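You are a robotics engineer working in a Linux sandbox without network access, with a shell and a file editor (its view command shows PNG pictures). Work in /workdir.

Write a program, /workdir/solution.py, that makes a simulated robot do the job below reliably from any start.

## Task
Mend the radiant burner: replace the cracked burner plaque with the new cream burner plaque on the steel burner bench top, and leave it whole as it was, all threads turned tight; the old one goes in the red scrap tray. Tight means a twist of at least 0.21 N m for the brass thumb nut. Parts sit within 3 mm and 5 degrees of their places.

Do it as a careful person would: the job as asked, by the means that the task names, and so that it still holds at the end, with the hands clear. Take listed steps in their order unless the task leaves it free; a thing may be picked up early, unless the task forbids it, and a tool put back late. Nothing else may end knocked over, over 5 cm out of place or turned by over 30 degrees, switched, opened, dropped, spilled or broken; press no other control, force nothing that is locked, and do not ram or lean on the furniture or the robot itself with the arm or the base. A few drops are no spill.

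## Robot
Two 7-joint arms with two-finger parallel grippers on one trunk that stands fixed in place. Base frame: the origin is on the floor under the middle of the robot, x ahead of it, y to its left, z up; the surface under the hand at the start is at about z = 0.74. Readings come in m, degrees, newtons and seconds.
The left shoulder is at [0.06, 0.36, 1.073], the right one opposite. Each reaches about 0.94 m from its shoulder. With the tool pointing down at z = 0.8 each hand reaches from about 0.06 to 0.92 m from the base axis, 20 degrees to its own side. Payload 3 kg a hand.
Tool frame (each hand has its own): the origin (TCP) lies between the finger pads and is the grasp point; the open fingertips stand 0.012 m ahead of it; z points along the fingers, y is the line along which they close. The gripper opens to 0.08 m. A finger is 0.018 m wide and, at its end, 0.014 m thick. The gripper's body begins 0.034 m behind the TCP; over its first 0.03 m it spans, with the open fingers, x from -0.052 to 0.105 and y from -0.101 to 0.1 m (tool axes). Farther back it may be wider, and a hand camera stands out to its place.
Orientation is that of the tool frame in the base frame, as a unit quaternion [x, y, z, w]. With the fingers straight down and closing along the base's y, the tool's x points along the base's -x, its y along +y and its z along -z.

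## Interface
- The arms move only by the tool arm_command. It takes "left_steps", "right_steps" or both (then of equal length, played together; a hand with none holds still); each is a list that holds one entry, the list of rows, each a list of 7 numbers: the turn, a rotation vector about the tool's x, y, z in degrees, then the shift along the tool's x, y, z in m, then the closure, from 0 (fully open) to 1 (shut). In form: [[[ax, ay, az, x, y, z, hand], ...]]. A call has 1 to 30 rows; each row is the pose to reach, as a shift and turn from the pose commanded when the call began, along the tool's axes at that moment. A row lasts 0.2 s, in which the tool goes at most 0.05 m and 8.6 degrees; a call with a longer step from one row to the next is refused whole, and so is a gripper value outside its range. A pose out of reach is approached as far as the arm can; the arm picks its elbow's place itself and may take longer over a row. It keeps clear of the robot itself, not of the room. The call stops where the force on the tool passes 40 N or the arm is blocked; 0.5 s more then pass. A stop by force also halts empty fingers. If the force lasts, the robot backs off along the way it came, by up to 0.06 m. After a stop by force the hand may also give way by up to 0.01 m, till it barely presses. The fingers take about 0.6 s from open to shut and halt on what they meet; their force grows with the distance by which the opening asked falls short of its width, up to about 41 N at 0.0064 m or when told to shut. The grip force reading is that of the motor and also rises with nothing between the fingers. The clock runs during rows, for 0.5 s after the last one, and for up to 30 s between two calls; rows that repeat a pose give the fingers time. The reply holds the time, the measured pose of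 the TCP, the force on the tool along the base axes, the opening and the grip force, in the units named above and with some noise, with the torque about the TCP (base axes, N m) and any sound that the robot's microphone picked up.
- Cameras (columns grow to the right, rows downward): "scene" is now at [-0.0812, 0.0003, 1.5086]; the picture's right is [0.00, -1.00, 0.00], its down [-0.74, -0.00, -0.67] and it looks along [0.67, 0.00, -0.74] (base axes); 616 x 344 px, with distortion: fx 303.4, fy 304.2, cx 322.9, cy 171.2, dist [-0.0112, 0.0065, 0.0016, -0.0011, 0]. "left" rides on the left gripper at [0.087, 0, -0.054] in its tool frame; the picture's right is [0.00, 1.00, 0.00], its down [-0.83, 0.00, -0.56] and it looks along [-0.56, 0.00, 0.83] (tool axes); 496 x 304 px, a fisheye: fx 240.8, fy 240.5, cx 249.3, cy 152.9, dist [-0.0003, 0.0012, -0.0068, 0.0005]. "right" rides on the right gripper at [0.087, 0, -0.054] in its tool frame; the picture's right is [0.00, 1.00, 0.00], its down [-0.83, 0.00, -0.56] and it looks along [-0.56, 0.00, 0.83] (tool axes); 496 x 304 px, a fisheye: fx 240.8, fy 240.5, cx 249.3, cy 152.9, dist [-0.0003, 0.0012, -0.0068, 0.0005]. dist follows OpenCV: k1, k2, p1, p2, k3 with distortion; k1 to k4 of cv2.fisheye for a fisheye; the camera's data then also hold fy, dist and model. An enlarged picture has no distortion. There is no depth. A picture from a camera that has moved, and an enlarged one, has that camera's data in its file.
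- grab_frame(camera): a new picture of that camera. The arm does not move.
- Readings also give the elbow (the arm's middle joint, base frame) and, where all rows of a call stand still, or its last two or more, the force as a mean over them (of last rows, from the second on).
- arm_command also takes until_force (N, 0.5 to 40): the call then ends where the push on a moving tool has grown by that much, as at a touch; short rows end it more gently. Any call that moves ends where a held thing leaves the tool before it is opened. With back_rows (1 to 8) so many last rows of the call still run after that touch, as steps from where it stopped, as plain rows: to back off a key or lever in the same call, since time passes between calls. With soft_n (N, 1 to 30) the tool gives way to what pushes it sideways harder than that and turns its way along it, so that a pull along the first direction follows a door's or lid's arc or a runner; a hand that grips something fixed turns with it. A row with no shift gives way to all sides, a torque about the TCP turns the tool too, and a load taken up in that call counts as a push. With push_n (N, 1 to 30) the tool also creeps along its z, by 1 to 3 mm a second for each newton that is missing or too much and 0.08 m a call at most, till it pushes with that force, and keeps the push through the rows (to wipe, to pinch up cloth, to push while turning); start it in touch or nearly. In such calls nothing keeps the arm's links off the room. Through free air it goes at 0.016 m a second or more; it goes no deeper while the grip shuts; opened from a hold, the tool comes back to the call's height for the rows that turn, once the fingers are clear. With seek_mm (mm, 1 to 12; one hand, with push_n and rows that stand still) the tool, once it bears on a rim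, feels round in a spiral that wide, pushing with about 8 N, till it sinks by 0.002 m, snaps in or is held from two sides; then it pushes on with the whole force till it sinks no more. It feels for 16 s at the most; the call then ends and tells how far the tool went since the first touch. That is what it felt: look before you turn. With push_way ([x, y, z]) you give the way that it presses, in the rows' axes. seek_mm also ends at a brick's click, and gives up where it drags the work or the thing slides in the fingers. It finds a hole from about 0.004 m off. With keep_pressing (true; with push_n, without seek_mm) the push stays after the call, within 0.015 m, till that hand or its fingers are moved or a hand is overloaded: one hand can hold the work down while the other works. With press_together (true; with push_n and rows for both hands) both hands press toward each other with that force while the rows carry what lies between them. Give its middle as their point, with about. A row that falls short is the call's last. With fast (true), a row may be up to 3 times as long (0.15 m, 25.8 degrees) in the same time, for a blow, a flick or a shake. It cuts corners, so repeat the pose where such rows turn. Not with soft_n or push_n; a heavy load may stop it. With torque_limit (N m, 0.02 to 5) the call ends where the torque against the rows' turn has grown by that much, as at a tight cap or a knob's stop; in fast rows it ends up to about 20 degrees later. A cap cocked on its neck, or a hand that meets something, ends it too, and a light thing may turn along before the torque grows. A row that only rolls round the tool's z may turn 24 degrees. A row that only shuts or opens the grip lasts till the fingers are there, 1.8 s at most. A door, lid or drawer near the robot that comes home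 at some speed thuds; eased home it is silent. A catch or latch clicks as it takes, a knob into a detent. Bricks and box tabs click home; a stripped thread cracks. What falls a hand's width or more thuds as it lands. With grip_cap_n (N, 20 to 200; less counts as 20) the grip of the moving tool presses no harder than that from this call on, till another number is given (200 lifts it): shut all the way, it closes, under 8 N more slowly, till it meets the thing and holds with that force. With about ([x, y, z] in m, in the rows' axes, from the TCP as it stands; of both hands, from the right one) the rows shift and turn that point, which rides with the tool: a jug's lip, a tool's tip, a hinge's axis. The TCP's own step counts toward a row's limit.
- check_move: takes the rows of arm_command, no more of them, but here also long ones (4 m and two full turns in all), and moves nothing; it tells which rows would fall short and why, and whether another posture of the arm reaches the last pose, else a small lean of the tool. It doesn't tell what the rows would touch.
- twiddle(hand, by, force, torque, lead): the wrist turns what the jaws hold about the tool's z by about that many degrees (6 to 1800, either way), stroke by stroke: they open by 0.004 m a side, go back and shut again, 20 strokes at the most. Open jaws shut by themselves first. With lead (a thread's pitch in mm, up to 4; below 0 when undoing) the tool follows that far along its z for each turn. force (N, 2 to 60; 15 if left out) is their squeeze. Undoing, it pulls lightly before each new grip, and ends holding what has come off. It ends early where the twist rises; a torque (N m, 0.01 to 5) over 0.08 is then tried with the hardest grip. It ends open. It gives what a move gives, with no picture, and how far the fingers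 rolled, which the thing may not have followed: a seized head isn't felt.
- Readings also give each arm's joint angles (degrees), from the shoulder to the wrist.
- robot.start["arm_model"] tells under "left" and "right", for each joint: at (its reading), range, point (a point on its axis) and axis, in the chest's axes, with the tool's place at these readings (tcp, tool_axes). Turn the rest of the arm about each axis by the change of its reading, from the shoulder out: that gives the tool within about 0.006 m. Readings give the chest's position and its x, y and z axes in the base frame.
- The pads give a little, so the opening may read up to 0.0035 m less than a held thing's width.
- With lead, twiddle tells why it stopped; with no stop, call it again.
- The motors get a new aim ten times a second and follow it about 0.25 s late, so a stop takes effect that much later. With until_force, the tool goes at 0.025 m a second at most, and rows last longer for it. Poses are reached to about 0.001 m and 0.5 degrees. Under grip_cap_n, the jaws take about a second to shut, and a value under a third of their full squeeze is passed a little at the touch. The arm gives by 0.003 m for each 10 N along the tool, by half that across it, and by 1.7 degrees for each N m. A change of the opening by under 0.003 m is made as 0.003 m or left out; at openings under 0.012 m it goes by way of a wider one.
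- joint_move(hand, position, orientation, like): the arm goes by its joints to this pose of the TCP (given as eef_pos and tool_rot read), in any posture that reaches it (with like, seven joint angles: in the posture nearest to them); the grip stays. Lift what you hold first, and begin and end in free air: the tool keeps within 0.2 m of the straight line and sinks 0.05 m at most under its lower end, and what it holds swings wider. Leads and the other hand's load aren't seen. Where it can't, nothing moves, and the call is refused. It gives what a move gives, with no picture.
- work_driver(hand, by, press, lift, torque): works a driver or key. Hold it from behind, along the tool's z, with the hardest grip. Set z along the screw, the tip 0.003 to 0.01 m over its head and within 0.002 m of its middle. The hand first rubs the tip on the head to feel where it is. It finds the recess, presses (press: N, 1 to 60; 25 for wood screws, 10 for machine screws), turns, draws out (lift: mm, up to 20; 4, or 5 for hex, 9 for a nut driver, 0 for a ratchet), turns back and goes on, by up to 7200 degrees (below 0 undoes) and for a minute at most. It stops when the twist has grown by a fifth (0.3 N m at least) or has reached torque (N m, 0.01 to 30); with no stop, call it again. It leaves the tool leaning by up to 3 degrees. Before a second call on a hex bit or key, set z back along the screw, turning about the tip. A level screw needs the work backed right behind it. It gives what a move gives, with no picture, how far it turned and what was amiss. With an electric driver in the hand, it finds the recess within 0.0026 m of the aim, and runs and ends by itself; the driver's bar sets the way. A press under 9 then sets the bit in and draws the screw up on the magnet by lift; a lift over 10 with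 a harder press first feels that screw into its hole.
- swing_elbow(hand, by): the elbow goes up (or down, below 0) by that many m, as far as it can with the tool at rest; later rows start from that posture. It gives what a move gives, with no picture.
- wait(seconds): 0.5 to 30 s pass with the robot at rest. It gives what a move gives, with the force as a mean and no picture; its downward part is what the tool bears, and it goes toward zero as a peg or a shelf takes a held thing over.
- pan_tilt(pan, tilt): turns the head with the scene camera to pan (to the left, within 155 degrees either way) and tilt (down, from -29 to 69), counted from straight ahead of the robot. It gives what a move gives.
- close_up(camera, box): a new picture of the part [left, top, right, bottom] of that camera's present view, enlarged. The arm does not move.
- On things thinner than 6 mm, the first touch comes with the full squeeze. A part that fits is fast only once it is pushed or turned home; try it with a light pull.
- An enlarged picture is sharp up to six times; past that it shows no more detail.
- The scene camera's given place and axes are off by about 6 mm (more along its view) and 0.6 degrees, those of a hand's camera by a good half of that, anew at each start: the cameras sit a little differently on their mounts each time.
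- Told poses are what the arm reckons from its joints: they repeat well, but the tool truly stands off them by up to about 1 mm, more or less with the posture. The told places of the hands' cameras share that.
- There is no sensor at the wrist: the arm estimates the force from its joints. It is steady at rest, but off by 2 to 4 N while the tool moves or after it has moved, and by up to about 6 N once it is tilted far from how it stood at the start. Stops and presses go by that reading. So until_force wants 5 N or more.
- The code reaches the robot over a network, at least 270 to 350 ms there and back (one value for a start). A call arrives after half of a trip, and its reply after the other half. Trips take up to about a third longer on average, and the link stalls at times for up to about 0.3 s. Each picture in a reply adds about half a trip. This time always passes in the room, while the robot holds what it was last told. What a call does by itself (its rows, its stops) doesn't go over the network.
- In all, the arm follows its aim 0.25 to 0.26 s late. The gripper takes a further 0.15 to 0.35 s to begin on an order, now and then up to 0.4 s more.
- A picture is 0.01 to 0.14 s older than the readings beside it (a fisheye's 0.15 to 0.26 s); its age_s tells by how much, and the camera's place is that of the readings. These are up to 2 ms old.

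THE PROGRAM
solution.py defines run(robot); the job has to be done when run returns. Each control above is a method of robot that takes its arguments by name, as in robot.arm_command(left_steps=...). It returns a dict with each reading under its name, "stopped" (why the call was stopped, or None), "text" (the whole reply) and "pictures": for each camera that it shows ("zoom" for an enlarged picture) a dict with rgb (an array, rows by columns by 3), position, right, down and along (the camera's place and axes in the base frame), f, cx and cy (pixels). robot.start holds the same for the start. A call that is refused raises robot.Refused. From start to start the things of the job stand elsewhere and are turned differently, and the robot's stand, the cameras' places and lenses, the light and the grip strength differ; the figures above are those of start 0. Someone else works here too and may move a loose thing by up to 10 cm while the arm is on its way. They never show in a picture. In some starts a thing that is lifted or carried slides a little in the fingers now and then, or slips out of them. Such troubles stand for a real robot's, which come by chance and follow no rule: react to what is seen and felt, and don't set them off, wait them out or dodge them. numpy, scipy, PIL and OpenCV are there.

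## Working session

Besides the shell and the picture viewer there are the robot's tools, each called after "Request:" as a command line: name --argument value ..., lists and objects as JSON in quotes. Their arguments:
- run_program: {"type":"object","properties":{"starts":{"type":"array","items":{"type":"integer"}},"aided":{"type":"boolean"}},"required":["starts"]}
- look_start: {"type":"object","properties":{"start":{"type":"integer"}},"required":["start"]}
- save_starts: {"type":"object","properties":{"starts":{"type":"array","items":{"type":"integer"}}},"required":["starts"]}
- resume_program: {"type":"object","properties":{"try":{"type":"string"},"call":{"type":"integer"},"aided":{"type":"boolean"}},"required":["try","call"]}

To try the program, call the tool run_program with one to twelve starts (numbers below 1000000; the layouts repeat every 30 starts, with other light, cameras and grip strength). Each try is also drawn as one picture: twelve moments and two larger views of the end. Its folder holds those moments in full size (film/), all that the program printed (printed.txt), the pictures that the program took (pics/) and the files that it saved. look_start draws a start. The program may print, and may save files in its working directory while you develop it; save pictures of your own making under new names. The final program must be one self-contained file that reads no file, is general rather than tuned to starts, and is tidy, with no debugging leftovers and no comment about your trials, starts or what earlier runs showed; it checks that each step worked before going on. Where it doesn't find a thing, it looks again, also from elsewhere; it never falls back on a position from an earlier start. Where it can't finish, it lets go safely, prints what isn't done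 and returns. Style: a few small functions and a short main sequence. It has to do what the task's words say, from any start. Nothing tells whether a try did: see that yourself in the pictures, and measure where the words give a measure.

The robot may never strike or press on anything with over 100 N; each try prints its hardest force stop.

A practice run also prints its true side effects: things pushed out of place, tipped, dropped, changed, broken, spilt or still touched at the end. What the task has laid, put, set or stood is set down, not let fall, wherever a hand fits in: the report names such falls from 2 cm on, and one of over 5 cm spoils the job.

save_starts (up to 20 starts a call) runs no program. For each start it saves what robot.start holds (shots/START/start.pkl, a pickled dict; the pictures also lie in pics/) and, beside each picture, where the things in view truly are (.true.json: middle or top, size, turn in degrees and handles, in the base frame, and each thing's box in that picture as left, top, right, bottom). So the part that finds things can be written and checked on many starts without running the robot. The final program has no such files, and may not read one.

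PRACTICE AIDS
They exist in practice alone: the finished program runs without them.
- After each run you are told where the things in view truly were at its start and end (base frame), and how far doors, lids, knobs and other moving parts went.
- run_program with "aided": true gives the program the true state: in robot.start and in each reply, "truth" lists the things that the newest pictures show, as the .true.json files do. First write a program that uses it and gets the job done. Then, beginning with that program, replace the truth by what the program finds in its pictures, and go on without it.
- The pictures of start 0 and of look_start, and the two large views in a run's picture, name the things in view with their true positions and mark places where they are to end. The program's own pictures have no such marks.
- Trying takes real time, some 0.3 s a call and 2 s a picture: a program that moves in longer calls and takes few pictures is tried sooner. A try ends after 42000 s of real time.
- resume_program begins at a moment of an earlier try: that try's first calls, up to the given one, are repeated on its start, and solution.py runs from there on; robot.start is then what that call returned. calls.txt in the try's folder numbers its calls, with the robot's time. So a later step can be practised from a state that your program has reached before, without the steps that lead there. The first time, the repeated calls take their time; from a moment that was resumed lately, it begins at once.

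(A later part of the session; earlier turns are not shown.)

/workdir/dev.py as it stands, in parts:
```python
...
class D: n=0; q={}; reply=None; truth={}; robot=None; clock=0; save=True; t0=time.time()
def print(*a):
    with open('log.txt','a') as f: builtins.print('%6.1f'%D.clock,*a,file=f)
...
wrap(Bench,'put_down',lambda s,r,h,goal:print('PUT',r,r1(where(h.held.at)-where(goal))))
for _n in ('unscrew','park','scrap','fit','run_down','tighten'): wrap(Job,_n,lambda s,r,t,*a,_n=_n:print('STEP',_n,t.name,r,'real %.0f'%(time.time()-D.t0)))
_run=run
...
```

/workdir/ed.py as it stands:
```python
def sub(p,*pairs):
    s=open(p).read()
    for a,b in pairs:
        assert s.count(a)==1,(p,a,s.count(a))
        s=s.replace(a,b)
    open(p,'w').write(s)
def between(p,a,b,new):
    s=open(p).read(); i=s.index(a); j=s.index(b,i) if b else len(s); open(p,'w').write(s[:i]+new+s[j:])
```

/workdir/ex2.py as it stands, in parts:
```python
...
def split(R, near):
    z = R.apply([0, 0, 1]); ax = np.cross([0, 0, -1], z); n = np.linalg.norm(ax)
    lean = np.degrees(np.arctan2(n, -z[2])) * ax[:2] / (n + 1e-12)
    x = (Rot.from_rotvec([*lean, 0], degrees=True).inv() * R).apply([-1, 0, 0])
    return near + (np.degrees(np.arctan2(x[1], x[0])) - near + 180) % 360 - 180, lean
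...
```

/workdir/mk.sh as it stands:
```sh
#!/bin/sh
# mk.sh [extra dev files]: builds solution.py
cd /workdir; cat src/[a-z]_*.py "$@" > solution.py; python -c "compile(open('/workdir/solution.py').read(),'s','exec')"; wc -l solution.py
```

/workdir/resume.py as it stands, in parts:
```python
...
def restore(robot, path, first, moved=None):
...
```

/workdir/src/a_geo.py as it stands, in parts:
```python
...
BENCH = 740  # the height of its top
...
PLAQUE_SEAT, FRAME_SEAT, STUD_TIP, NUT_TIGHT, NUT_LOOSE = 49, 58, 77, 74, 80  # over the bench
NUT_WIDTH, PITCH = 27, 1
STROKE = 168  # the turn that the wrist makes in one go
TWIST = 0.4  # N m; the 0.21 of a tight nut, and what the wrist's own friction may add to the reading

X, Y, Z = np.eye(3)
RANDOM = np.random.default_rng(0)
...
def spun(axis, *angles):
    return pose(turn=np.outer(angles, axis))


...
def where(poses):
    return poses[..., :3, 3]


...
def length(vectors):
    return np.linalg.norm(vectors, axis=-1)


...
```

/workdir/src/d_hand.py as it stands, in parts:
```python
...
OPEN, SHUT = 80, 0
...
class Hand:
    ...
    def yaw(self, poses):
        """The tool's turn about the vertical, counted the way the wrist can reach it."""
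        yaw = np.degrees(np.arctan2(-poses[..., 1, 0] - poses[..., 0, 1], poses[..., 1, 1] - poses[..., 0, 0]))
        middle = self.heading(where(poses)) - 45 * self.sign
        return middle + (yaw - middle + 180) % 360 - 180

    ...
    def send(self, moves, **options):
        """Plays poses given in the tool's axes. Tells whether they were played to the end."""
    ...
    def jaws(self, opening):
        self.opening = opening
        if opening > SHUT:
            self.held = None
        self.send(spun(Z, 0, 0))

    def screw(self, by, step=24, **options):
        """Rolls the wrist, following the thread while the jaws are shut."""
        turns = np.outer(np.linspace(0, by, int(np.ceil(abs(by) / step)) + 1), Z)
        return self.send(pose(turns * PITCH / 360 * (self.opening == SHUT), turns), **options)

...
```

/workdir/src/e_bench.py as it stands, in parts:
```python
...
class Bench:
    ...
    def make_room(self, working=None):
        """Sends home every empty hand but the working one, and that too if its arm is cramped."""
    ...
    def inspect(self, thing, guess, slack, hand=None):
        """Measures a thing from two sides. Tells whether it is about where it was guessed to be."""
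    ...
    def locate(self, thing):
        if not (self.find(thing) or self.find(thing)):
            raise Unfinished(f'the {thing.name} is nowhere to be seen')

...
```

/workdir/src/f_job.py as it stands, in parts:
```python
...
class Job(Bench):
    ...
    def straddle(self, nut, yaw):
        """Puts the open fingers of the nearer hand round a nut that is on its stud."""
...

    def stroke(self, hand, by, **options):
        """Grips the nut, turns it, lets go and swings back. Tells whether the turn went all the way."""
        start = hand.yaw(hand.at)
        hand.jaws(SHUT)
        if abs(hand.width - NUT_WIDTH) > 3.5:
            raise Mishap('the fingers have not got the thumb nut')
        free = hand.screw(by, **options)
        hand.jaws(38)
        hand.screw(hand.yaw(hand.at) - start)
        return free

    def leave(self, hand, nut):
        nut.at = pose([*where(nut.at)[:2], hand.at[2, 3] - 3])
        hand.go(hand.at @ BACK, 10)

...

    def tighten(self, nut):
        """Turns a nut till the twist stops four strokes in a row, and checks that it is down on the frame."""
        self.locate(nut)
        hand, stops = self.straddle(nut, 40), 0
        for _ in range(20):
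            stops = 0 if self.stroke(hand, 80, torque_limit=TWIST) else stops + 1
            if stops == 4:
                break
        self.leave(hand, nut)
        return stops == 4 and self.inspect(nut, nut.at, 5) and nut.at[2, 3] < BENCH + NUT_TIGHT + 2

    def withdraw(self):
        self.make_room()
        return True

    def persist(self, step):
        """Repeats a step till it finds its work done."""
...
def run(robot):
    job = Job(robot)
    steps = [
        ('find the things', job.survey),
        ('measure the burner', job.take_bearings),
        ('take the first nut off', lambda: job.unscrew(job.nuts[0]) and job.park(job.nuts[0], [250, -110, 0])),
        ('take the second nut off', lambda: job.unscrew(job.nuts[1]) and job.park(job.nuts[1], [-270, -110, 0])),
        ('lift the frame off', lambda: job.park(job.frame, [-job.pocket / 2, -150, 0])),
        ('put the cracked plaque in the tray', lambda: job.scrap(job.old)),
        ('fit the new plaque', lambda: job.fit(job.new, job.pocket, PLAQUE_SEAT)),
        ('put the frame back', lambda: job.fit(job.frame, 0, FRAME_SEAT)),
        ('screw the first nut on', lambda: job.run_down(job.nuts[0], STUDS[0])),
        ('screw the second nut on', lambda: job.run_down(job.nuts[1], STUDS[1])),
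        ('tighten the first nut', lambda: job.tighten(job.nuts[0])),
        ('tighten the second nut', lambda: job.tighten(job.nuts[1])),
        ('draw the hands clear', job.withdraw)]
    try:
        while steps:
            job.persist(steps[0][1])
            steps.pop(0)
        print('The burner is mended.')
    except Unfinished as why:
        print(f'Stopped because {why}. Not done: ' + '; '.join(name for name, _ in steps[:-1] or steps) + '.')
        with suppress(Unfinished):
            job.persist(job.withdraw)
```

Request:
resume_program --try "029_start124" --call 867 --aided true

```text
start 124: the program ran to its end; ended at 2153 s after 186 calls; force stops 0; side effects: none; picture: runs/032_start124/film.png
truly, at the start (base frame, m): cream burner plaque middle [0.725, 0.284, 0.789], turned -90.0 degrees; cream burner plaque middle [0.725, 0.19, 0.789], turned -90.0 degrees; cream burner plaque middle [0.59, 0.064, 0.749], turned 172.0 degrees; plaque clamp frame middle [0.725, 0.19, 0.813], turned -90.0 degrees; brass thumb nut middle [0.725, 0.352, 0.811], turned -90.0 degrees; brass thumb nut middle [0.725, 0.028, 0.811], turned -90.0 degrees; cracked burner plaque middle [0.725, 0.096, 0.789], turned -90.0 degrees; red scrap tray top [0.754, -0.077, 0.744], turned 12.0 degrees; red scrap tray middle [0.754, -0.077, 0.756], turned 12.0 degrees; radiant burner body middle [0.725, 0.226, 0.778], turned -90.0 degrees
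truly, at the end (base frame, m): cream burner plaque middle [0.724, 0.285, 0.789], turned -90.0 degrees; cream burner plaque middle [0.725, 0.191, 0.789], turned -90.0 degrees; cream burner plaque middle [0.724, 0.096, 0.789], turned 90.0 degrees; plaque clamp frame middle [0.725, 0.191, 0.813], turned -90.0 degrees; brass thumb nut middle [0.725, 0.352, 0.811], turned 66.0 degrees; brass thumb nut middle [0.723, 0.028, 0.811], turned 118.0 degrees; cracked burner plaque middle [0.755, -0.077, 0.753], turned -88.0 degrees; red scrap tray top [0.754, -0.077, 0.744], turned 12.0 degrees
```

```bash
cd /workdir && grep "LADDER\|Error\|sound\|crack" runs/032_start124/log.txt | cut -c1-420
```

```text
1914.3 LADDER fast more @81 0.40:stop/-20/78 0.40:FREE/-80/66 0.40:stop/-15/85 0.40:stop/-41/80 0.40:FREE/-80/66 ff 46
1974.7 LADDER slow more @66 0.30:stop/-10/66 0.40:stop/-11/66 0.40:stop/-10/66 0.50:FREE/-30/66 0.50:stop/-13/66 0.60:stop/-13/66 0.60:FREE/-30/66 ff 46
1991.8 LADDER undo @66 0.20:stop/0/68 0.25:FREE/30/98 ff 46
2007.5 LADDER undo fast @98 2.00:FREE/60/159 2.00:FREE/61/-141 ff 46
2142.1 LADDER slow from loose @-141 0.15:stop/-7/-144 0.20:stop/-12/-155 0.20:stop/-3/-158 0.20:stop/-20/-179 0.20:FREE/-40/142 0.20:stop/-1/140 0.25:FREE/-40/100 0.25:stop/-13/94 0.30:stop/-15/92 0.30:stop/-2/90 0.35:stop/-12/80 0.35:stop/-5/74 0.40:stop/-5/73 0.40:stop/-5/72 0.45:stop/-10/68 0.50:stop/-13/66 ff 46
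```

```bash
cd /workdir && python - <<'E'
from ed import *
between('src/f_job.py','    def tighten(self, nut):','    def withdraw','''    def wind(self, hand, by, step, stops):
        """Makes strokes till the twist has stopped so many in a row. Tells whether it came to that."""
        row = 0
        for _ in range(20):
            row = 0 if self.stroke(hand, by, step, torque_limit=TWIST) else row + 1
            if row == stops:
                return True
        return False

    def snug(self, nut):
        """Turns a nut briskly till it bears, and checks that it is down on the frame."""
        self.locate(nut)
        hand = self.straddle(nut, 40)
        bears = self.wind(hand, 80, BRISK, 2)
        self.leave(hand, nut)
        return bears and self.inspect(nut, nut.at, 5) and nut.at[2, 3] < BENCH + NUT_TIGHT + 2

    def tighten(self, nut):
        """Turns a nut till it holds the twist, and then as far as the fingers will take it before they slip.

        The strokes are slow: stopped at speed, the wrist swings back and takes the nut with it.
        """
        self.locate(nut)
        hand = self.straddle(nut, 20)
        holds = self.wind(hand, 40, SLOW, 3)
        for _ in range(2):
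            self.stroke(hand, 40, SLOW, torque_limit=MOST_TWIST)
        self.leave(hand, nut)
        return holds

''')
sub('src/f_job.py',
("def stroke(self, hand, by, **options):","def stroke(self, hand, by, step=BRISK, **options):"),
("free = hand.screw(by, **options)","free = hand.screw(by, step, **options)"),
("""        ('tighten the first nut', lambda: job.tighten(job.nuts[0])),
        ('tighten the second nut', lambda: job.tighten(job.nuts[1])),
""","""        ('seat the first nut', lambda: job.snug(job.nuts[0])),
        ('seat the second nut', lambda: job.snug(job.nuts[1])),
        ('tighten the first nut', lambda: job.tighten(job.nuts[0])),
        ('tighten the second nut', lambda: job.tighten(job.nuts[1])),
        ('go over the first nut again', lambda: job.tighten(job.nuts[0])),
"""))
sub('src/d_hand.py',("def screw(self, by, step=24, **options):","def screw(self, by, step=BRISK, **options):"))
sub('src/a_geo.py',("STROKE = 168  # the turn that the wrist makes in one go\n","STROKE, BRISK, SLOW = 168, 24, 2  # the wrist's turn in one go, and in one row\n"),
("may add to the reading\n","may add to the reading\nMOST_TWIST = 0.65  # N m; spares the threads if the fingers should not slip first\n"))
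sub('dev.py',("'run_down','tighten')","'run_down','snug','tighten')"))
E
cat > ladder.py <<'E'


def yaw_true(robot,hand,nut):
    robot.grab_frame(camera=hand.side)
    return min((t for t in D.truth if 'nut' in t['name']),key=lambda t:abs(1000*t['centre'][1]-nut.at[1,3]))['yaw']
def ladder(robot,job,hand,nut,by,step,limits,until=None):
    row=['@%.0f'%yaw_true(robot,hand,nut)]
    for lim in limits:
        y0=hand.yaw(hand.at); hand.jaws(SHUT); ff=D.reply[hand.side+'_finger_force']; free=hand.screw(by,step,torque_limit=lim); turn=hand.yaw(hand.at)-y0
        hand.jaws(38); hand.screw(hand.yaw(hand.at)-y0)
        row.append('%.2f:%s/%.0f/%.0f'%(lim,'FREE' if free else 'stop',turn,yaw_true(robot,hand,nut)))
        if free==until: break
    return ' '.join(row)+' ff %.0f'%ff
def undo_test(robot,job,nut):
    job.locate(nut); hand=job.straddle(nut,0)
    print('LADDER undo',ladder(robot,job,hand,nut,-20,2,[0.2,0.25,0.3,0.35,0.4,0.45,0.5,0.6],until=True)); return hand
E
cat > exp4.py <<'E'
def _run(robot):
    job=restore(robot,PKL,0)
    nut=job.nuts[1]; hand=undo_test(robot,job,nut)
    print('LADDER undo fast',ladder(robot,job,hand,nut,-60,24,[2]))
    print('LADDER slow',ladder(robot,job,hand,nut,40,2,[0.2,0.2,0.25,0.25,0.3,0.3,0.35,0.35,0.4,0.4,0.45,0.5,0.65,0.65]))
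    job.leave(hand,nut)
    hand=undo_test(robot,job,nut); job.leave(hand,nut)
    job.make_room()
E
grep "inspect thumb" runs/029_start124/log.txt | head -4 | cut -c1-80; grep -n "STEP run_down.*True" runs/029_start124/log.txt; grep " 1648\.[0-9] " runs/029_start124/calls.txt
```

```text
 143.0   S023 inspect thumb nut 0.58 [726.1,28.8,813.6] yaw -81.9 tilt 0.0 5s
 153.4   S024 inspect thumb nut 0.51 [725.6,353.0,813.9] yaw 59.2 tilt 0.0 2s
 164.1   S025 inspect thumb nut 0.60 [725.9,29.0,814.1] yaw -124.5 tilt 0.0 5s
 326.9   S026 inspect thumb nut 0.52 [725.6,28.9,819.3] yaw 50.2 tilt 0.0 2s
142:1455.1 STEP run_down thumb nut True real 1239
158:1648.7 STEP run_down thumb nut True real 1421
763 1648.7 s arm_command
```

```bash
cd /workdir && grep " 16[34]\.[0-9] " runs/029_start124/calls.txt; sed -i "s#PKL#'/workdir/runs/029_start124/s025.pkl'#" exp4.py; ./mk.sh dev.py resume.py ladder.py exp4.py; grep -B1 " 1648.7 " runs/029_start124/calls.txt; grep " 15[0-9]\.[0-9] " runs/029_start124/calls.txt
```

```text
83 164.1 s arm_command
84 164.4 s close_up
1205 solution.py
762 1644.8 s close_up
763 1648.7 s arm_command
79 153.4 s arm_command
80 153.8 s close_up
81 159.8 s arm_command
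```

Request:
resume_program --try "029_start124" --call 84 --aided true

```text
start 124: the program ran to its end; ended at 432 s after 149 calls; force stops 0; side effects: none; picture: runs/033_start124/film.png
truly, at the start (base frame, m): cream burner plaque middle [0.725, 0.284, 0.789], turned -90.0 degrees; cream burner plaque middle [0.725, 0.19, 0.789], turned -90.0 degrees; cream burner plaque middle [0.59, 0.064, 0.749], turned 172.0 degrees; plaque clamp frame middle [0.725, 0.19, 0.813], turned -90.0 degrees; brass thumb nut middle [0.725, 0.352, 0.811], turned -90.0 degrees; brass thumb nut middle [0.725, 0.028, 0.811], turned -90.0 degrees; cracked burner plaque middle [0.725, 0.096, 0.789], turned -90.0 degrees; red scrap tray top [0.754, -0.077, 0.744], turned 12.0 degrees; red scrap tray middle [0.754, -0.077, 0.756], turned 12.0 degrees; radiant burner body middle [0.725, 0.226, 0.778], turned -90.0 degrees
truly, at the end (base frame, m): cream burner plaque middle [0.725, 0.284, 0.789], turned -90.0 degrees; cream burner plaque middle [0.725, 0.19, 0.789], turned -90.0 degrees; cream burner plaque middle [0.59, 0.064, 0.749], turned 172.0 degrees; plaque clamp frame middle [0.725, 0.19, 0.813], turned -90.0 degrees; brass thumb nut middle [0.725, 0.352, 0.811], turned 180.0 degrees; brass thumb nut middle [0.725, 0.028, 0.811], turned -90.0 degrees; cracked burner plaque middle [0.725, 0.096, 0.789], turned -90.0 degrees; red scrap tray top [0.754, -0.077, 0.744], turned 12.0 degrees
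```

```bash
cd /workdir && grep "LADDER\|Error\|sound\|crack" runs/033_start124/log.txt | cut -c1-420
cat > exp4.py <<'E'
_stroke=Job.stroke
def stroke(s,hand,by,step=BRISK,**o):
    y0=hand.yaw(hand.at); free=_stroke(s,hand,by,step,**o)
    if by>0: D.row.append('%s%s%.0f'%('b' if step==BRISK else 's' if o['torque_limit']==TWIST else 'S','+' if free else '!',yaw_true(s.robot,hand,min(s.nuts,key=lambda n:length(where(n.at)-where(hand.at))))))
    return free
Job.stroke=stroke; D.row=[]
def _run(robot):
    job=restore(robot,'/workdir/runs/029_start124/s076.pkl',0); a,b=job.nuts
    for f,n in ((job.snug,a),(job.snug,b),(job.tighten,a),(job.tighten,b),(job.tighten,a)):
        job.persist(lambda:f(n)); print('LADDER',*D.row); D.row=[]
    for n in (a,b): job.leave(undo_test(robot,job,n),n)
    job.make_room()
E
./mk.sh dev.py resume.py ladder.py exp4.py
```

```text
 200.1 LADDER undo @-90 0.20:FREE/20/-70 ff 46
 207.7 LADDER undo fast @-70 2.00:FREE/61/-14 ff 46
 341.9 LADDER slow @-14 0.20:stop/-10/-24 0.20:stop/-5/-29 0.25:stop/-29/-58 0.25:stop/-4/-61 0.30:FREE/-40/-100 0.30:stop/-21/-122 0.35:stop/-19/-139 0.35:stop/-4/-140 0.40:stop/-6/-142 0.40:stop/-20/-154 0.45:FREE/-40/-172 0.50:stop/-18/-179 0.65:FREE/-40/178 0.65:FREE/-40/176 ff 46
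 421.5 LADDER undo @176 0.20:stop/7/176 0.25:stop/13/177 0.30:stop/13/177 0.35:stop/16/177 0.40:stop/16/178 0.45:stop/17/178 0.50:FREE/19/180 ff 47
1209 solution.py
```

Request:
resume_program --try "029_start124" --call 763 --aided true

```text
start 124: the program ran to its end; ended at 2156 s after 290 calls; force stops 0; side effects: none; picture: runs/034_start124/film.png
truly, at the start (base frame, m): cream burner plaque middle [0.725, 0.284, 0.789], turned -90.0 degrees; cream burner plaque middle [0.725, 0.19, 0.789], turned -90.0 degrees; cream burner plaque middle [0.59, 0.064, 0.749], turned 172.0 degrees; plaque clamp frame middle [0.725, 0.19, 0.813], turned -90.0 degrees; brass thumb nut middle [0.725, 0.352, 0.811], turned -90.0 degrees; brass thumb nut middle [0.725, 0.028, 0.811], turned -90.0 degrees; cracked burner plaque middle [0.725, 0.096, 0.789], turned -90.0 degrees; red scrap tray top [0.754, -0.077, 0.744], turned 12.0 degrees; red scrap tray middle [0.754, -0.077, 0.756], turned 12.0 degrees; radiant burner body middle [0.725, 0.226, 0.778], turned -90.0 degrees
truly, at the end (base frame, m): cream burner plaque middle [0.726, 0.285, 0.789], turned -91.0 degrees; cream burner plaque middle [0.725, 0.191, 0.789], turned -91.0 degrees; cream burner plaque middle [0.724, 0.097, 0.789], turned 90.0 degrees; plaque clamp frame middle [0.725, 0.192, 0.813], turned -91.0 degrees; brass thumb nut middle [0.726, 0.353, 0.811], turned 64.0 degrees; brass thumb nut middle [0.723, 0.029, 0.811], turned 126.0 degrees; cracked burner plaque middle [0.755, -0.077, 0.753], turned -88.0 degrees; red scrap tray top [0.754, -0.077, 0.744], turned 12.0 degrees
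```

```bash
cd /workdir && grep "LADDER\|Error\|sound\|crack\|Trying" runs/034_start124/log.txt | cut -c1-420
```

```text
1740.2 LADDER b+126 b+45 b+-35 b+-113 b+166 b!142 b!131
1832.1 LADDER b+-58 b+-138 b+142 b+166 b+96 b!59 b!73
1911.5 LADDER s!130 s!130 s!130 S!128 S+127
1988.0 LADDER s+59 s!59 s!59 s!59 S!59 S!59
2055.2 LADDER s!127 s!127 s!127 S!127 S+125
2108.5 LADDER undo @125 0.20:stop/1/125 0.25:stop/1/125 0.30:stop/0/126 0.35:FREE/19/126 ff 46
2145.2 LADDER undo @59 0.20:FREE/20/64 ff 46
```

```bash
cd /workdir && cat >> ladder.py <<'E'
def turn_with(robot,hand,nut,cap,by,step=3):
    a=yaw_true(robot,hand,nut); y0=hand.yaw(hand.at); hand.opening=SHUT; hand.send(spun(Z,0,0,0,0,0),grip_cap_n=cap); hand.screw(by,step)
    hand.jaws(38); hand.screw(hand.yaw(hand.at)-y0); b=yaw_true(robot,hand,nut)
    return (b-a+180)%360-180,b
def gauge(robot,job,nut,sign,tag,caps=(20,25,30,35,40,200),by=24,stop=12):
    job.locate(nut); hand=job.straddle(nut,0); row=[]
    for cap in caps:
        d,b=turn_with(robot,hand,nut,cap,sign*by); row.append('%d:%+.0f@%.0f'%(cap,d,b))
        if abs(d)>stop: break
    hand.send(spun(Z,0,0),grip_cap_n=200); job.leave(hand,nut); print('LADDER',tag,'nut',job.nuts.index(nut)+1,*row)
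E
cat > exp4.py <<'E'
def _run(robot):
    job=restore(robot,'/workdir/runs/029_start124/s025.pkl',0); a,b=job.nuts
    up=dict(caps=(20,20,20,25,25,30,30,35,35,40,200,200,200),by=45,stop=999)
    gauge(robot,job,a,1,'on',**up); gauge(robot,job,b,1,'on',**up); gauge(robot,job,a,1,'on',caps=(200,200),by=45,stop=999)
    gauge(robot,job,b,-1,'undo'); gauge(robot,job,a,-1,'undo')
    job.make_room()
E
./mk.sh dev.py resume.py ladder.py exp4.py
```

```text
1213 solution.py
```

Request:
resume_program --try "029_start124" --call 84 --aided true

```text
start 124: the program ran to its end; ended at 741 s after 322 calls; force stops 0; side effects: none; picture: runs/035_start124/film.png
truly, at the start (base frame, m): cream burner plaque middle [0.725, 0.284, 0.789], turned -90.0 degrees; cream burner plaque middle [0.725, 0.19, 0.789], turned -90.0 degrees; cream burner plaque middle [0.59, 0.064, 0.749], turned 172.0 degrees; plaque clamp frame middle [0.725, 0.19, 0.813], turned -90.0 degrees; brass thumb nut middle [0.725, 0.352, 0.811], turned -90.0 degrees; brass thumb nut middle [0.725, 0.028, 0.811], turned -90.0 degrees; cracked burner plaque middle [0.725, 0.096, 0.789], turned -90.0 degrees; red scrap tray top [0.754, -0.077, 0.744], turned 12.0 degrees; red scrap tray middle [0.754, -0.077, 0.756], turned 12.0 degrees; radiant burner body middle [0.725, 0.226, 0.778], turned -90.0 degrees
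truly, at the end (base frame, m): cream burner plaque middle [0.726, 0.286, 0.789], turned -90.0 degrees; cream burner plaque middle [0.726, 0.192, 0.789], turned -90.0 degrees; cream burner plaque middle [0.59, 0.064, 0.749], turned 172.0 degrees; plaque clamp frame middle [0.726, 0.192, 0.813], turned -90.0 degrees; brass thumb nut middle [0.725, 0.354, 0.811], turned -144.0 degrees; brass thumb nut middle [0.726, 0.03, 0.811], turned 177.0 degrees; cracked burner plaque middle [0.726, 0.098, 0.789], turned -90.0 degrees; red scrap tray top [0.754, -0.077, 0.744], turned 12.0 degrees
```

```bash
cd /workdir && grep "LADDER\|Error\|sound\|crack\|Trying" runs/035_start124/log.txt | cut -c1-420
cat > exp4.py <<'E'
def _run(robot):
    job=restore(robot,'/workdir/runs/029_start124/s076.pkl',0); a,b=job.nuts
    for k in range(2):
        gauge(robot,job,a,1,'on',caps=(20,)*5,by=70,stop=999); gauge(robot,job,b,1,'on',caps=(20,)*5,by=70,stop=999)
    for cap in (25,30,35,200):
        for n in (a,b): gauge(robot,job,n,1,'on',caps=(cap,)*2,by=45,stop=999)
    gauge(robot,job,b,-1,'undo'); gauge(robot,job,a,-1,'undo')
    job.make_room()
E
./mk.sh dev.py resume.py ladder.py exp4.py
```

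```text
 337.3 LADDER on nut 1 20:-26@-116 20:-27@-143 20:-1@-144 25:-15@-159 25:-1@-160 30:-6@-166 30:+0@-166 35:-1@-167 35:-1@-168 40:-3@-171 200:-12@177 200:-1@176 200:-1@175
 507.6 LADDER on nut 2 20:-18@-108 20:-2@-110 20:+0@-110 25:-8@-118 25:-11@-129 30:-1@-130 30:-1@-131 35:-13@-144 35:-1@-145 40:-1@-146 200:-17@-163 200:-1@-164 200:-1@-165
 558.2 LADDER on nut 1 200:+0@175 200:-1@174
 643.7 LADDER undo nut 2 20:+0@-165 25:+0@-165 30:+1@-164 35:+0@-164 40:+1@-163 200:+18@-145
 730.3 LADDER undo nut 1 20:+1@175 25:+0@175 30:+0@175 35:+1@176 40:+0@176 200:+1@177
1215 solution.py
```

Request:
resume_program --try "029_start124" --call 763 --aided true

```text
start 124: the program ran to its end; ended at 2602 s after 505 calls; force stops 0; side effects: none; picture: runs/036_start124/film.png
truly, at the start (base frame, m): cream burner plaque middle [0.725, 0.284, 0.789], turned -90.0 degrees; cream burner plaque middle [0.725, 0.19, 0.789], turned -90.0 degrees; cream burner plaque middle [0.59, 0.064, 0.749], turned 172.0 degrees; plaque clamp frame middle [0.725, 0.19, 0.813], turned -90.0 degrees; brass thumb nut middle [0.725, 0.352, 0.811], turned -90.0 degrees; brass thumb nut middle [0.725, 0.028, 0.811], turned -90.0 degrees; cracked burner plaque middle [0.725, 0.096, 0.789], turned -90.0 degrees; red scrap tray top [0.754, -0.077, 0.744], turned 12.0 degrees; red scrap tray middle [0.754, -0.077, 0.756], turned 12.0 degrees; radiant burner body middle [0.725, 0.226, 0.778], turned -90.0 degrees
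truly, at the end (base frame, m): cream burner plaque middle [0.725, 0.286, 0.789], turned -90.0 degrees; cream burner plaque middle [0.725, 0.192, 0.789], turned -90.0 degrees; cream burner plaque middle [0.725, 0.098, 0.789], turned 91.0 degrees; plaque clamp frame middle [0.726, 0.193, 0.813], turned -90.0 degrees; brass thumb nut middle [0.726, 0.354, 0.811], turned 6.0 degrees; brass thumb nut middle [0.724, 0.03, 0.811], turned -170.0 degrees; cracked burner plaque middle [0.755, -0.077, 0.753], turned -88.0 degrees; red scrap tray top [0.754, -0.077, 0.744], turned 12.0 degrees
```

```bash
cd /workdir && grep "LADDER\|Error\|sound\|crack\|Trying" runs/036_start124/log.txt | cut -c1-420
```

```text
1744.1 LADDER on nut 1 20:-70@134 20:-66@68 20:-70@-2 20:-70@-72 20:-69@-141
1837.8 LADDER on nut 2 20:-70@-48 20:-69@-117 20:-70@173 20:-70@103 20:-66@37
1932.3 LADDER on nut 1 20:-19@-160 20:+0@-160 20:-1@-161 20:-2@-163 20:-1@-164
2027.5 LADDER on nut 2 20:-10@27 20:+0@27 20:-1@26 20:+0@26 20:-1@25
2077.9 LADDER on nut 1 25:-4@-168 25:+0@-168
2128.1 LADDER on nut 2 25:-8@18 25:-2@16
2178.1 LADDER on nut 1 30:-1@-169 30:+0@-169
2227.7 LADDER on nut 2 30:-10@6 30:+0@6
2277.3 LADDER on nut 1 35:-1@-170 35:-1@-171
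2327.0 LADDER on nut 2 35:-1@5 35:-2@3
2375.9 LADDER on nut 1 200:-15@174 200:+0@174
2424.6 LADDER on nut 2 200:-11@-7 200:-1@-8
2507.2 LADDER undo nut 2 20:+0@-8 25:+0@-8 30:+1@-7 35:+0@-7 40:+1@-6 200:+12@6
2591.1 LADDER undo nut 1 20:+0@174 25:+0@174 30:+1@175 35:+0@175 40:+1@176 200:+14@-170
```

```bash
cd /workdir && awk '$1>1772 && $1<1815' runs/034_start124/moves.txt | cut -c1-215 | python -c "
import sys,re,numpy as np
for l in sys.stdin:
    w=l.split(); q=re.findall(r'\[(.*?)\]',l); x,y,z,ww=map(float,q[1].split(','))
    print(w[0],w[2],'lim' if 'torque' in l else '   ',q[0],'yaw %.0f'%np.degrees(2*np.arctan2(-x,y)),l.split(']')[2].split()[0],q[2],q[3])
"; cat > exp4.py <<'E'
def _run(robot):
    job=restore(robot,'/workdir/runs/029_start124/s080.pkl',0); a,b=job.nuts
    gauge(robot,job,b,-1,'undo'); gauge(robot,job,a,-1,'undo')
    job.make_room()
E
./mk.sh dev.py resume.py ladder.py exp4.py;  grep " 205[45]\.[0-9] " runs/034_start124/calls.txt
```

```text
1773.1 2     725.8,353.1,818.2 yaw -41 0.0377 0.6, -0.1, 0.2 0.29, 0.01, -0.26
1775.0 5     726.1,354.0,817.4 yaw 41 0.0377 -0.6, -0.6, 0.4 0.31, -0.05, -0.01
1777.3 2     726.2,354.0,817.2 yaw 40 0.027 -0.8, -0.8, 0.6 0.35, -0.07, -0.01
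1779.3 5 lim 726.4,352.6,817.0 yaw -40 0.027 3.5, -2.2, 0.3 0.25, 0.1, 0.11
1781.0 2     726.2,353.7,816.9 yaw -40 0.0377 0.7, -0.6, 0.9 0.24, -0.11, 0.09
1783.0 5     726.4,353.4,817.1 yaw 41 0.0377 0.2, 0.4, 1.5 0.17, 0.08, 0.01
1785.4 2     726.3,354.0,817.2 yaw 41 0.0274 -0.2, 0.4, 2.2 0.2, 0.3, 0.05
1787.4 5 lim 726.4,352.7,817.0 yaw -39 0.027 0.8, -2.3, 0.0 0.32, -0.06, 0.14
1788.9 2     726.6,353.7,817.2 yaw -40 0.0381 0.8, -0.5, 1.1 0.27, 0.08, -0.01
1790.9 5     726.7,353.0,817.1 yaw 41 0.0381 0.1, -1.2, -0.2 0.49, 0.01, -0.06
1793.2 2     726.4,353.8,816.7 yaw 41 0.0266 -2.3, 0.2, 1.2 0.35, 0.0, 0.01
1795.1 5 lim 726.2,352.9,816.6 yaw -39 0.027 0.9, -3.0, 0.3 0.35, -0.2, 0.0
1796.8 2     726.2,353.9,816.6 yaw -39 0.0381 0.1, -1.1, 0.2 0.36, 0.04, -0.11
1798.8 5     726.7,354.2,816.8 yaw 41 0.0381 0.2, -1.2, 0.8 0.34, -0.12, -0.04
1801.1 2     726.5,353.9,817.1 yaw 41 0.027 -1.1, -0.7, 2.0 0.33, 0.03, 0.01
1803.3 5 lim 726.6,352.6,817.0 yaw -39 0.0266 0.1, -2.9, -0.1 0.26, 0.16, 0.25
1804.8 2     726.6,354.0,816.9 yaw -39 0.0377 1.0, -1.0, 0.3 0.34, 0.2, -0.05
1806.8 5     726.8,354.3,816.5 yaw 42 0.0377 1.1, 0.0, 0.0 0.26, 0.1, -0.08
1809.0 2     726.8,354.2,816.4 yaw 42 0.027 1.2, -0.1, 0.5 0.31, 0.17, -0.06
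1811.0 5 lim 726.2,353.3,816.4 yaw -21 0.0266 -0.3, 0.0, 1.4 0.23, 0.16, 0.02
1812.7 2     726.2,353.3,816.4 yaw -21 0.0377 0.1, -0.6, 0.8 0.39, 0.14, -0.06
1814.3 4     726.4,353.3,816.8 yaw 42 0.0377 0.4, 0.8, 0.6 0.15, -0.07, -0.1
1211 solution.py
995 2055.2 s arm_command
```

Request:
resume_program --try "029_start124" --call 867 --aided true

```text
start 124: the program ran to its end; ended at 1986 s after 80 calls; force stops 0; side effects: none; picture: runs/037_start124/film.png
truly, at the start (base frame, m): cream burner plaque middle [0.725, 0.284, 0.789], turned -90.0 degrees; cream burner plaque middle [0.725, 0.19, 0.789], turned -90.0 degrees; cream burner plaque middle [0.59, 0.064, 0.749], turned 172.0 degrees; plaque clamp frame middle [0.725, 0.19, 0.813], turned -90.0 degrees; brass thumb nut middle [0.725, 0.352, 0.811], turned -90.0 degrees; brass thumb nut middle [0.725, 0.028, 0.811], turned -90.0 degrees; cracked burner plaque middle [0.725, 0.096, 0.789], turned -90.0 degrees; red scrap tray top [0.754, -0.077, 0.744], turned 12.0 degrees; red scrap tray middle [0.754, -0.077, 0.756], turned 12.0 degrees; radiant burner body middle [0.725, 0.226, 0.778], turned -90.0 degrees
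truly, at the end (base frame, m): cream burner plaque middle [0.725, 0.285, 0.789], turned -90.0 degrees; cream burner plaque middle [0.724, 0.191, 0.789], turned -90.0 degrees; cream burner plaque middle [0.724, 0.097, 0.789], turned 90.0 degrees; plaque clamp frame middle [0.725, 0.192, 0.813], turned -90.0 degrees; brass thumb nut middle [0.725, 0.353, 0.811], turned 98.0 degrees; brass thumb nut middle [0.723, 0.029, 0.811], turned 120.0 degrees; cracked burner plaque middle [0.755, -0.077, 0.753], turned -88.0 degrees; red scrap tray top [0.754, -0.077, 0.744], turned 12.0 degrees
```

```bash
cd /workdir && grep "LADDER\|Error\|sound\|crack\|Trying" runs/037_start124/log.txt | cut -c1-420
```

```text
1890.4 LADDER undo nut 2 20:+16@97
1974.9 LADDER undo nut 1 20:+0@117 25:+1@118 30:+0@118 35:+1@119 40:+0@119 200:+1@120
```

```bash
cd /workdir && ls && wc -l src/*.py && cat mk.sh && cat src/f_job.py
```

```text
base.py
col.py
core.py
dev.py
ed.py
ex.py
ex2.py
exp1.py
exp2.py
exp3.py
exp4.py
kin.py
ladder.py
lib.py
m1.py
mk.sh
mont.py
mounts.pkl
o1.py
pics
pk.py
pre.py
rect.py
resume.py
runs
see0.py
shots
sm.py
solution.py
src
src_026
src_028
st.py
start0
stress.py
sv.py
t1.py
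t10.py
t11.py
t12.py
t13.py
t14.py
t15.py
t16.py
t2.py
t20.py
t21.py
t22.py
t23.py
t24.py
t25.py
t26.py
t27.py
t28.py
t3.py
t4.py
t5.py
t6.py
t7.py
t8.py
t9.py
tab.py
vis.py
   95 src/a_geo.py
  137 src/b_parts.py
  196 src/c_see.py
  139 src/d_hand.py
  274 src/e_bench.py
  234 src/f_job.py
 1075 total
#!/bin/sh
# mk.sh [extra dev files]: builds solution.py
cd /workdir; cat src/[a-z]_*.py "$@" > solution.py; python -c "compile(open('/workdir/solution.py').read(),'s','exec')"; wc -l solution.py
# ---------------------------------------------------------------- the job
# Each step looks first. It returns True if it finds its work done, and else works towards it.

class Job(Bench):
    pans = cycle([0, 15, -15])

    def seat(self, along, height):
        """The pose of a place on the line between the studs."""
        a, b = (where(stud.at) for stud in self.studs)
        x, y, _ = b + (a - b) * (along - STUDS[1]) / (STUDS[0] - STUDS[1])
        return pose([x, y, BENCH + height], np.degrees(np.arctan2(a[1] - b[1], a[0] - b[0])) * Z)

    def spot(self, view, name, shape, at, spread):
        """Finds a thing in the overview, anywhere within a spread of poses."""
        thing = Thing(name, shape)
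        thing.at, support = search(thing, [view], scatter(at, spread, 600000), thing.play(3, 0, 0), 3)
        if support < 0.35 * shape.sure:
            raise Mishap(f'the {name} does not show')
        view.blank([thing])
        self.things.append(thing)
        return thing

    def survey(self):
        """Finds all the things in the overview, and tells the cracked plaque by its colour."""
        self.things = []
        view = self.overview(next(self.pans))
        middle, facing = np.array([600, 0, BENCH]), -90 * Z
        self.burner = burner = self.spot(view, 'burner', BURNER, pose(middle, facing), [350, 480, 0, 0, 0, 60])
        self.studs = [Thing('stud', STUD, burner.at @ pose([x, 0, STUD_TIP])) for x in STUDS]
        self.nuts = [Thing('thumb nut', NUT, self.seat(x, NUT_TIGHT)) for x in STUDS]
        self.frame = Thing('frame', FRAME, self.seat(0, FRAME_SEAT))
        plaques = [Thing('plaque', PLAQUE, self.seat(x, PLAQUE_SEAT)) for x in POCKETS]
        cracked = np.argmin(view.tint(CREAM[0], np.array([where(plaque.at) + 9 * Z for plaque in plaques])))
        self.pocket = POCKETS[cracked]
        self.old = plaques[cracked] = Thing('cracked plaque', CRACKED_PLAQUE, plaques[cracked].at)
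        self.things += [*self.studs, *self.nuts, self.frame, *plaques]
        view.blank(self.things)
        self.spot(view, 'leaflet', LEAFLET, burner.at @ pose(150 * Y), [100, 250, 0, 0, 0, 25])
        self.tray = self.spot(view, 'scrap tray', TRAY, pose(middle), [350, 480, 0, 0, 0, 90])
        self.new = self.spot(view, 'new plaque', PLAQUE, pose(middle + 9 * Z), [350, 480, 0, 0, 0, 90])
        self.loose = [self.tray, self.new, self.frame, *self.nuts]
        return True

    def take_bearings(self):
        """Calibrates the hands' cameras, and corrects the survey by where they see the nuts."""
        for hand in self.hands:
            if not self.calibrate(hand, min(self.nuts, key=lambda nut: length(where(nut.at)[:2] - hand.shoulder))):
                return False
        if not all(self.inspect(nut, nut.at, 25) for nut in self.nuts):
            return False
        for stud, nut in zip(self.studs, self.nuts):
            stud.at = pose(where(nut.at) + (STUD_TIP - NUT_TIGHT) * Z)
        correction = self.seat(0, 0) @ inv(self.burner.at)
        for thing in self.things:
            if thing not in self.studs + self.nuts:
                thing.at = correction @ thing.at
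        return True

    def straddle(self, nut, yaw):
        """Puts the open fingers of the nearer hand round a nut that is on its stud."""
        hand = self.nearest_hand(where(nut.at))
        target = pose(where(nut.at) + 3 * Z, (hand.heading(where(nut.at)) + yaw) * Z) @ DOWN
        self.travel(hand, target @ BACK, 40)
        hand.go(target @ BACK)
        if hand.feel(target, force=8) > 3:
            raise Mishap('the fingers do not get round the thumb nut')
        hand.settle(target)
        return hand

    def stroke(self, hand, by, step=BRISK, **options):
        """Grips the nut, turns it, lets go and swings back. Tells whether the turn went all the way."""
        start = hand.yaw(hand.at)
        hand.jaws(SHUT)
        if abs(hand.width - NUT_WIDTH) > 3.5:
            raise Mishap('the fingers have not got the thumb nut')
        free = hand.screw(by, step, **options)
        hand.jaws(38)
        hand.screw(hand.yaw(hand.at) - start)
        return free

    def leave(self, hand, nut):
        nut.at = pose([*where(nut.at)[:2], hand.at[2, 3] - 3])
        hand.go(hand.at @ BACK, 10)

    def unscrew(self, nut):
        """Turns a nut back till a light pull shows that it has left the thread."""
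        self.locate(nut)
        if length(where(nut.at)[:2] - where(self.studs[self.nuts.index(nut)].at)[:2]) > 5:
            return True
        hand = self.straddle(nut, -STROKE / 2)
        for _ in range(2 + max(0, round((BENCH + NUT_LOOSE - nut.at[2, 3]) / PITCH * 360 / STROKE))):
            self.stroke(hand, -STROKE)
        hand.jaws(SHUT)
        start = hand.at
        free = hand.feel(raised(start, 6), 1.5, 8) < 1.5
        hand.feel(start)
        hand.jaws(38)
        self.leave(hand, nut)
        return free

    def park(self, thing, near):
        """Sets a thing upright on the bench, near a point given in the burner's axes."""
        self.locate(thing)
        if thing.tilt() < 5 and thing.at[2, 3] + thing.edges[:, 2].min() < BENCH + 3:
            return True
        self.carry(thing, self.plan_rest(thing, place(self.burner.at, np.array([near]))[0]))
        return False

    def scrap(self, thing):
        """Lays a plaque flat in the tray."""
        self.locate(self.tray)
        self.locate(thing)
        miss = where(thing.at) - where(self.seat(self.pocket, PLAQUE_SEAT))
        if abs(miss).max() < 6:  # In its pocket too little of it shows to tell its height.
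            thing.at = raised(levelled(thing.at), -miss[2])
        inside = (abs(where(inv(self.tray.at) @ thing.at)) < [55, 40, 36]).all()
        if inside and thing.tilt() < 10 and not thing.fallen:
            return True
        bottom = pose([*where(self.tray.at)[:2], BENCH + 13], yaw_of(self.tray.at) * Z)
        goals = (bottom @ spun(Z, 90, 80, 100, 0, 15, -15)[:, None] @ thing.shape.twins).reshape(-1, 4, 4)
        plan = self.plan(thing, goals, where(self.tray.at))
        if inside and not plan:
            return True
        self.carry(thing, plan or self.plan_rest(thing, where(self.tray.at)))
        return False

    def fit(self, thing, along, height, sink=0):
        """Sets a thing in its place on the burner, aiming by a fresh look at the studs."""
        self.locate(thing)
        seat = self.seat(along, height)
        miss = where(thing.at) - where(seat)
        if length(miss[:2]) < 3 and -2 - sink < miss[2] < 2 and thing.tilt() < 4:
            return True
        plan = self.plan(thing, seat @ thing.shape.twins, where(seat))
        if plan:
            for stud in self.studs:
                if length(where(stud.at) - where(seat)) < 200:
                    guess = pose([*where(stud.at)[:2], BENCH + STUD_TIP])
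                    if not self.inspect(stud, guess, 4, plan.hand):
                        self.inspect(stud, guess, 12, plan.hand)
            plan = plan._replace(goal=self.seat(along, height) @ inv(seat) @ plan.goal)
        self.carry(thing, plan or self.plan_rest(thing, where(seat)))
        return False

    def run_down(self, nut, along):
        """Screws a nut on nearly to the frame. Tightened alone, it would tip the frame up at the other end."""
        if not self.fit(nut, along, NUT_LOOSE, NUT_LOOSE - NUT_TIGHT):
            return False
        gap = min(nut.at[2, 3] - BENCH, NUT_LOOSE) - NUT_TIGHT
        if gap < 2:
            return True
        hand = self.straddle(nut, STROKE / 2)
        for _ in range(int((gap - 0.3) / PITCH * 360 / STROKE)):
            self.stroke(hand, STROKE, torque_limit=TWIST)
        self.leave(hand, nut)
        return False

    def wind(self, hand, by, step, stops):
        """Makes strokes till the twist has stopped so many in a row. Tells whether it came to that."""
        row = 0
        for _ in range(20):
            row = 0 if self.stroke(hand, by, step, torque_limit=TWIST) else row + 1
            if row == stops:
                return True
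        return False

    def snug(self, nut):
        """Turns a nut briskly till it bears, and checks that it is down on the frame."""
        self.locate(nut)
        hand = self.straddle(nut, 40)
        bears = self.wind(hand, 80, BRISK, 2)
        self.leave(hand, nut)
        return bears and self.inspect(nut, nut.at, 5) and nut.at[2, 3] < BENCH + NUT_TIGHT + 2

    def tighten(self, nut):
        """Turns a nut till it holds the twist, and then as far as the fingers will take it before they slip.

        The strokes are slow: stopped at speed, the wrist swings back and takes the nut with it.
        """
        self.locate(nut)
        hand = self.straddle(nut, 20)
        holds = self.wind(hand, 40, SLOW, 3)
        for _ in range(2):
            self.stroke(hand, 40, SLOW, torque_limit=MOST_TWIST)
        self.leave(hand, nut)
        return holds

    def withdraw(self):
        self.make_room()
        return True

    def persist(self, step):
        """Repeats a step till it finds its work done."""
        self.mishaps = 0
        for _ in range(20):
            try:
                if step():
                    return
            except (Mishap, self.robot.Refused) as mishap:
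                print(f'Trying again: {mishap}.')
                self.mishaps += 1
                with suppress(Mishap, self.robot.Refused):
                    self.let_go()
        raise Unfinished('it failed again and again')


def run(robot):
    job = Job(robot)
    steps = [
        ('find the things', job.survey),
        ('measure the burner', job.take_bearings),
        ('take the first nut off', lambda: job.unscrew(job.nuts[0]) and job.park(job.nuts[0], [250, -110, 0])),
        ('take the second nut off', lambda: job.unscrew(job.nuts[1]) and job.park(job.nuts[1], [-270, -110, 0])),
        ('lift the frame off', lambda: job.park(job.frame, [-job.pocket / 2, -150, 0])),
        ('put the cracked plaque in the tray', lambda: job.scrap(job.old)),
        ('fit the new plaque', lambda: job.fit(job.new, job.pocket, PLAQUE_SEAT)),
        ('put the frame back', lambda: job.fit(job.frame, 0, FRAME_SEAT)),
        ('screw the first nut on', lambda: job.run_down(job.nuts[0], STUDS[0])),
        ('screw the second nut on', lambda: job.run_down(job.nuts[1], STUDS[1])),
        ('seat the first nut', lambda: job.snug(job.nuts[0])),
        ('seat the second nut', lambda: job.snug(job.nuts[1])),
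        ('tighten the first nut', lambda: job.tighten(job.nuts[0])),
        ('tighten the second nut', lambda: job.tighten(job.nuts[1])),
        ('go over the first nut again', lambda: job.tighten(job.nuts[0])),
        ('draw the hands clear', job.withdraw)]
    try:
        while steps:
            job.persist(steps[0][1])
            steps.pop(0)
        print('The burner is mended.')
    except Unfinished as why:
        print(f'Stopped because {why}. Not done: ' + '; '.join(name for name, _ in steps[:-1] or steps) + '.')
        with suppress(Unfinished):
            job.persist(job.withdraw)
```

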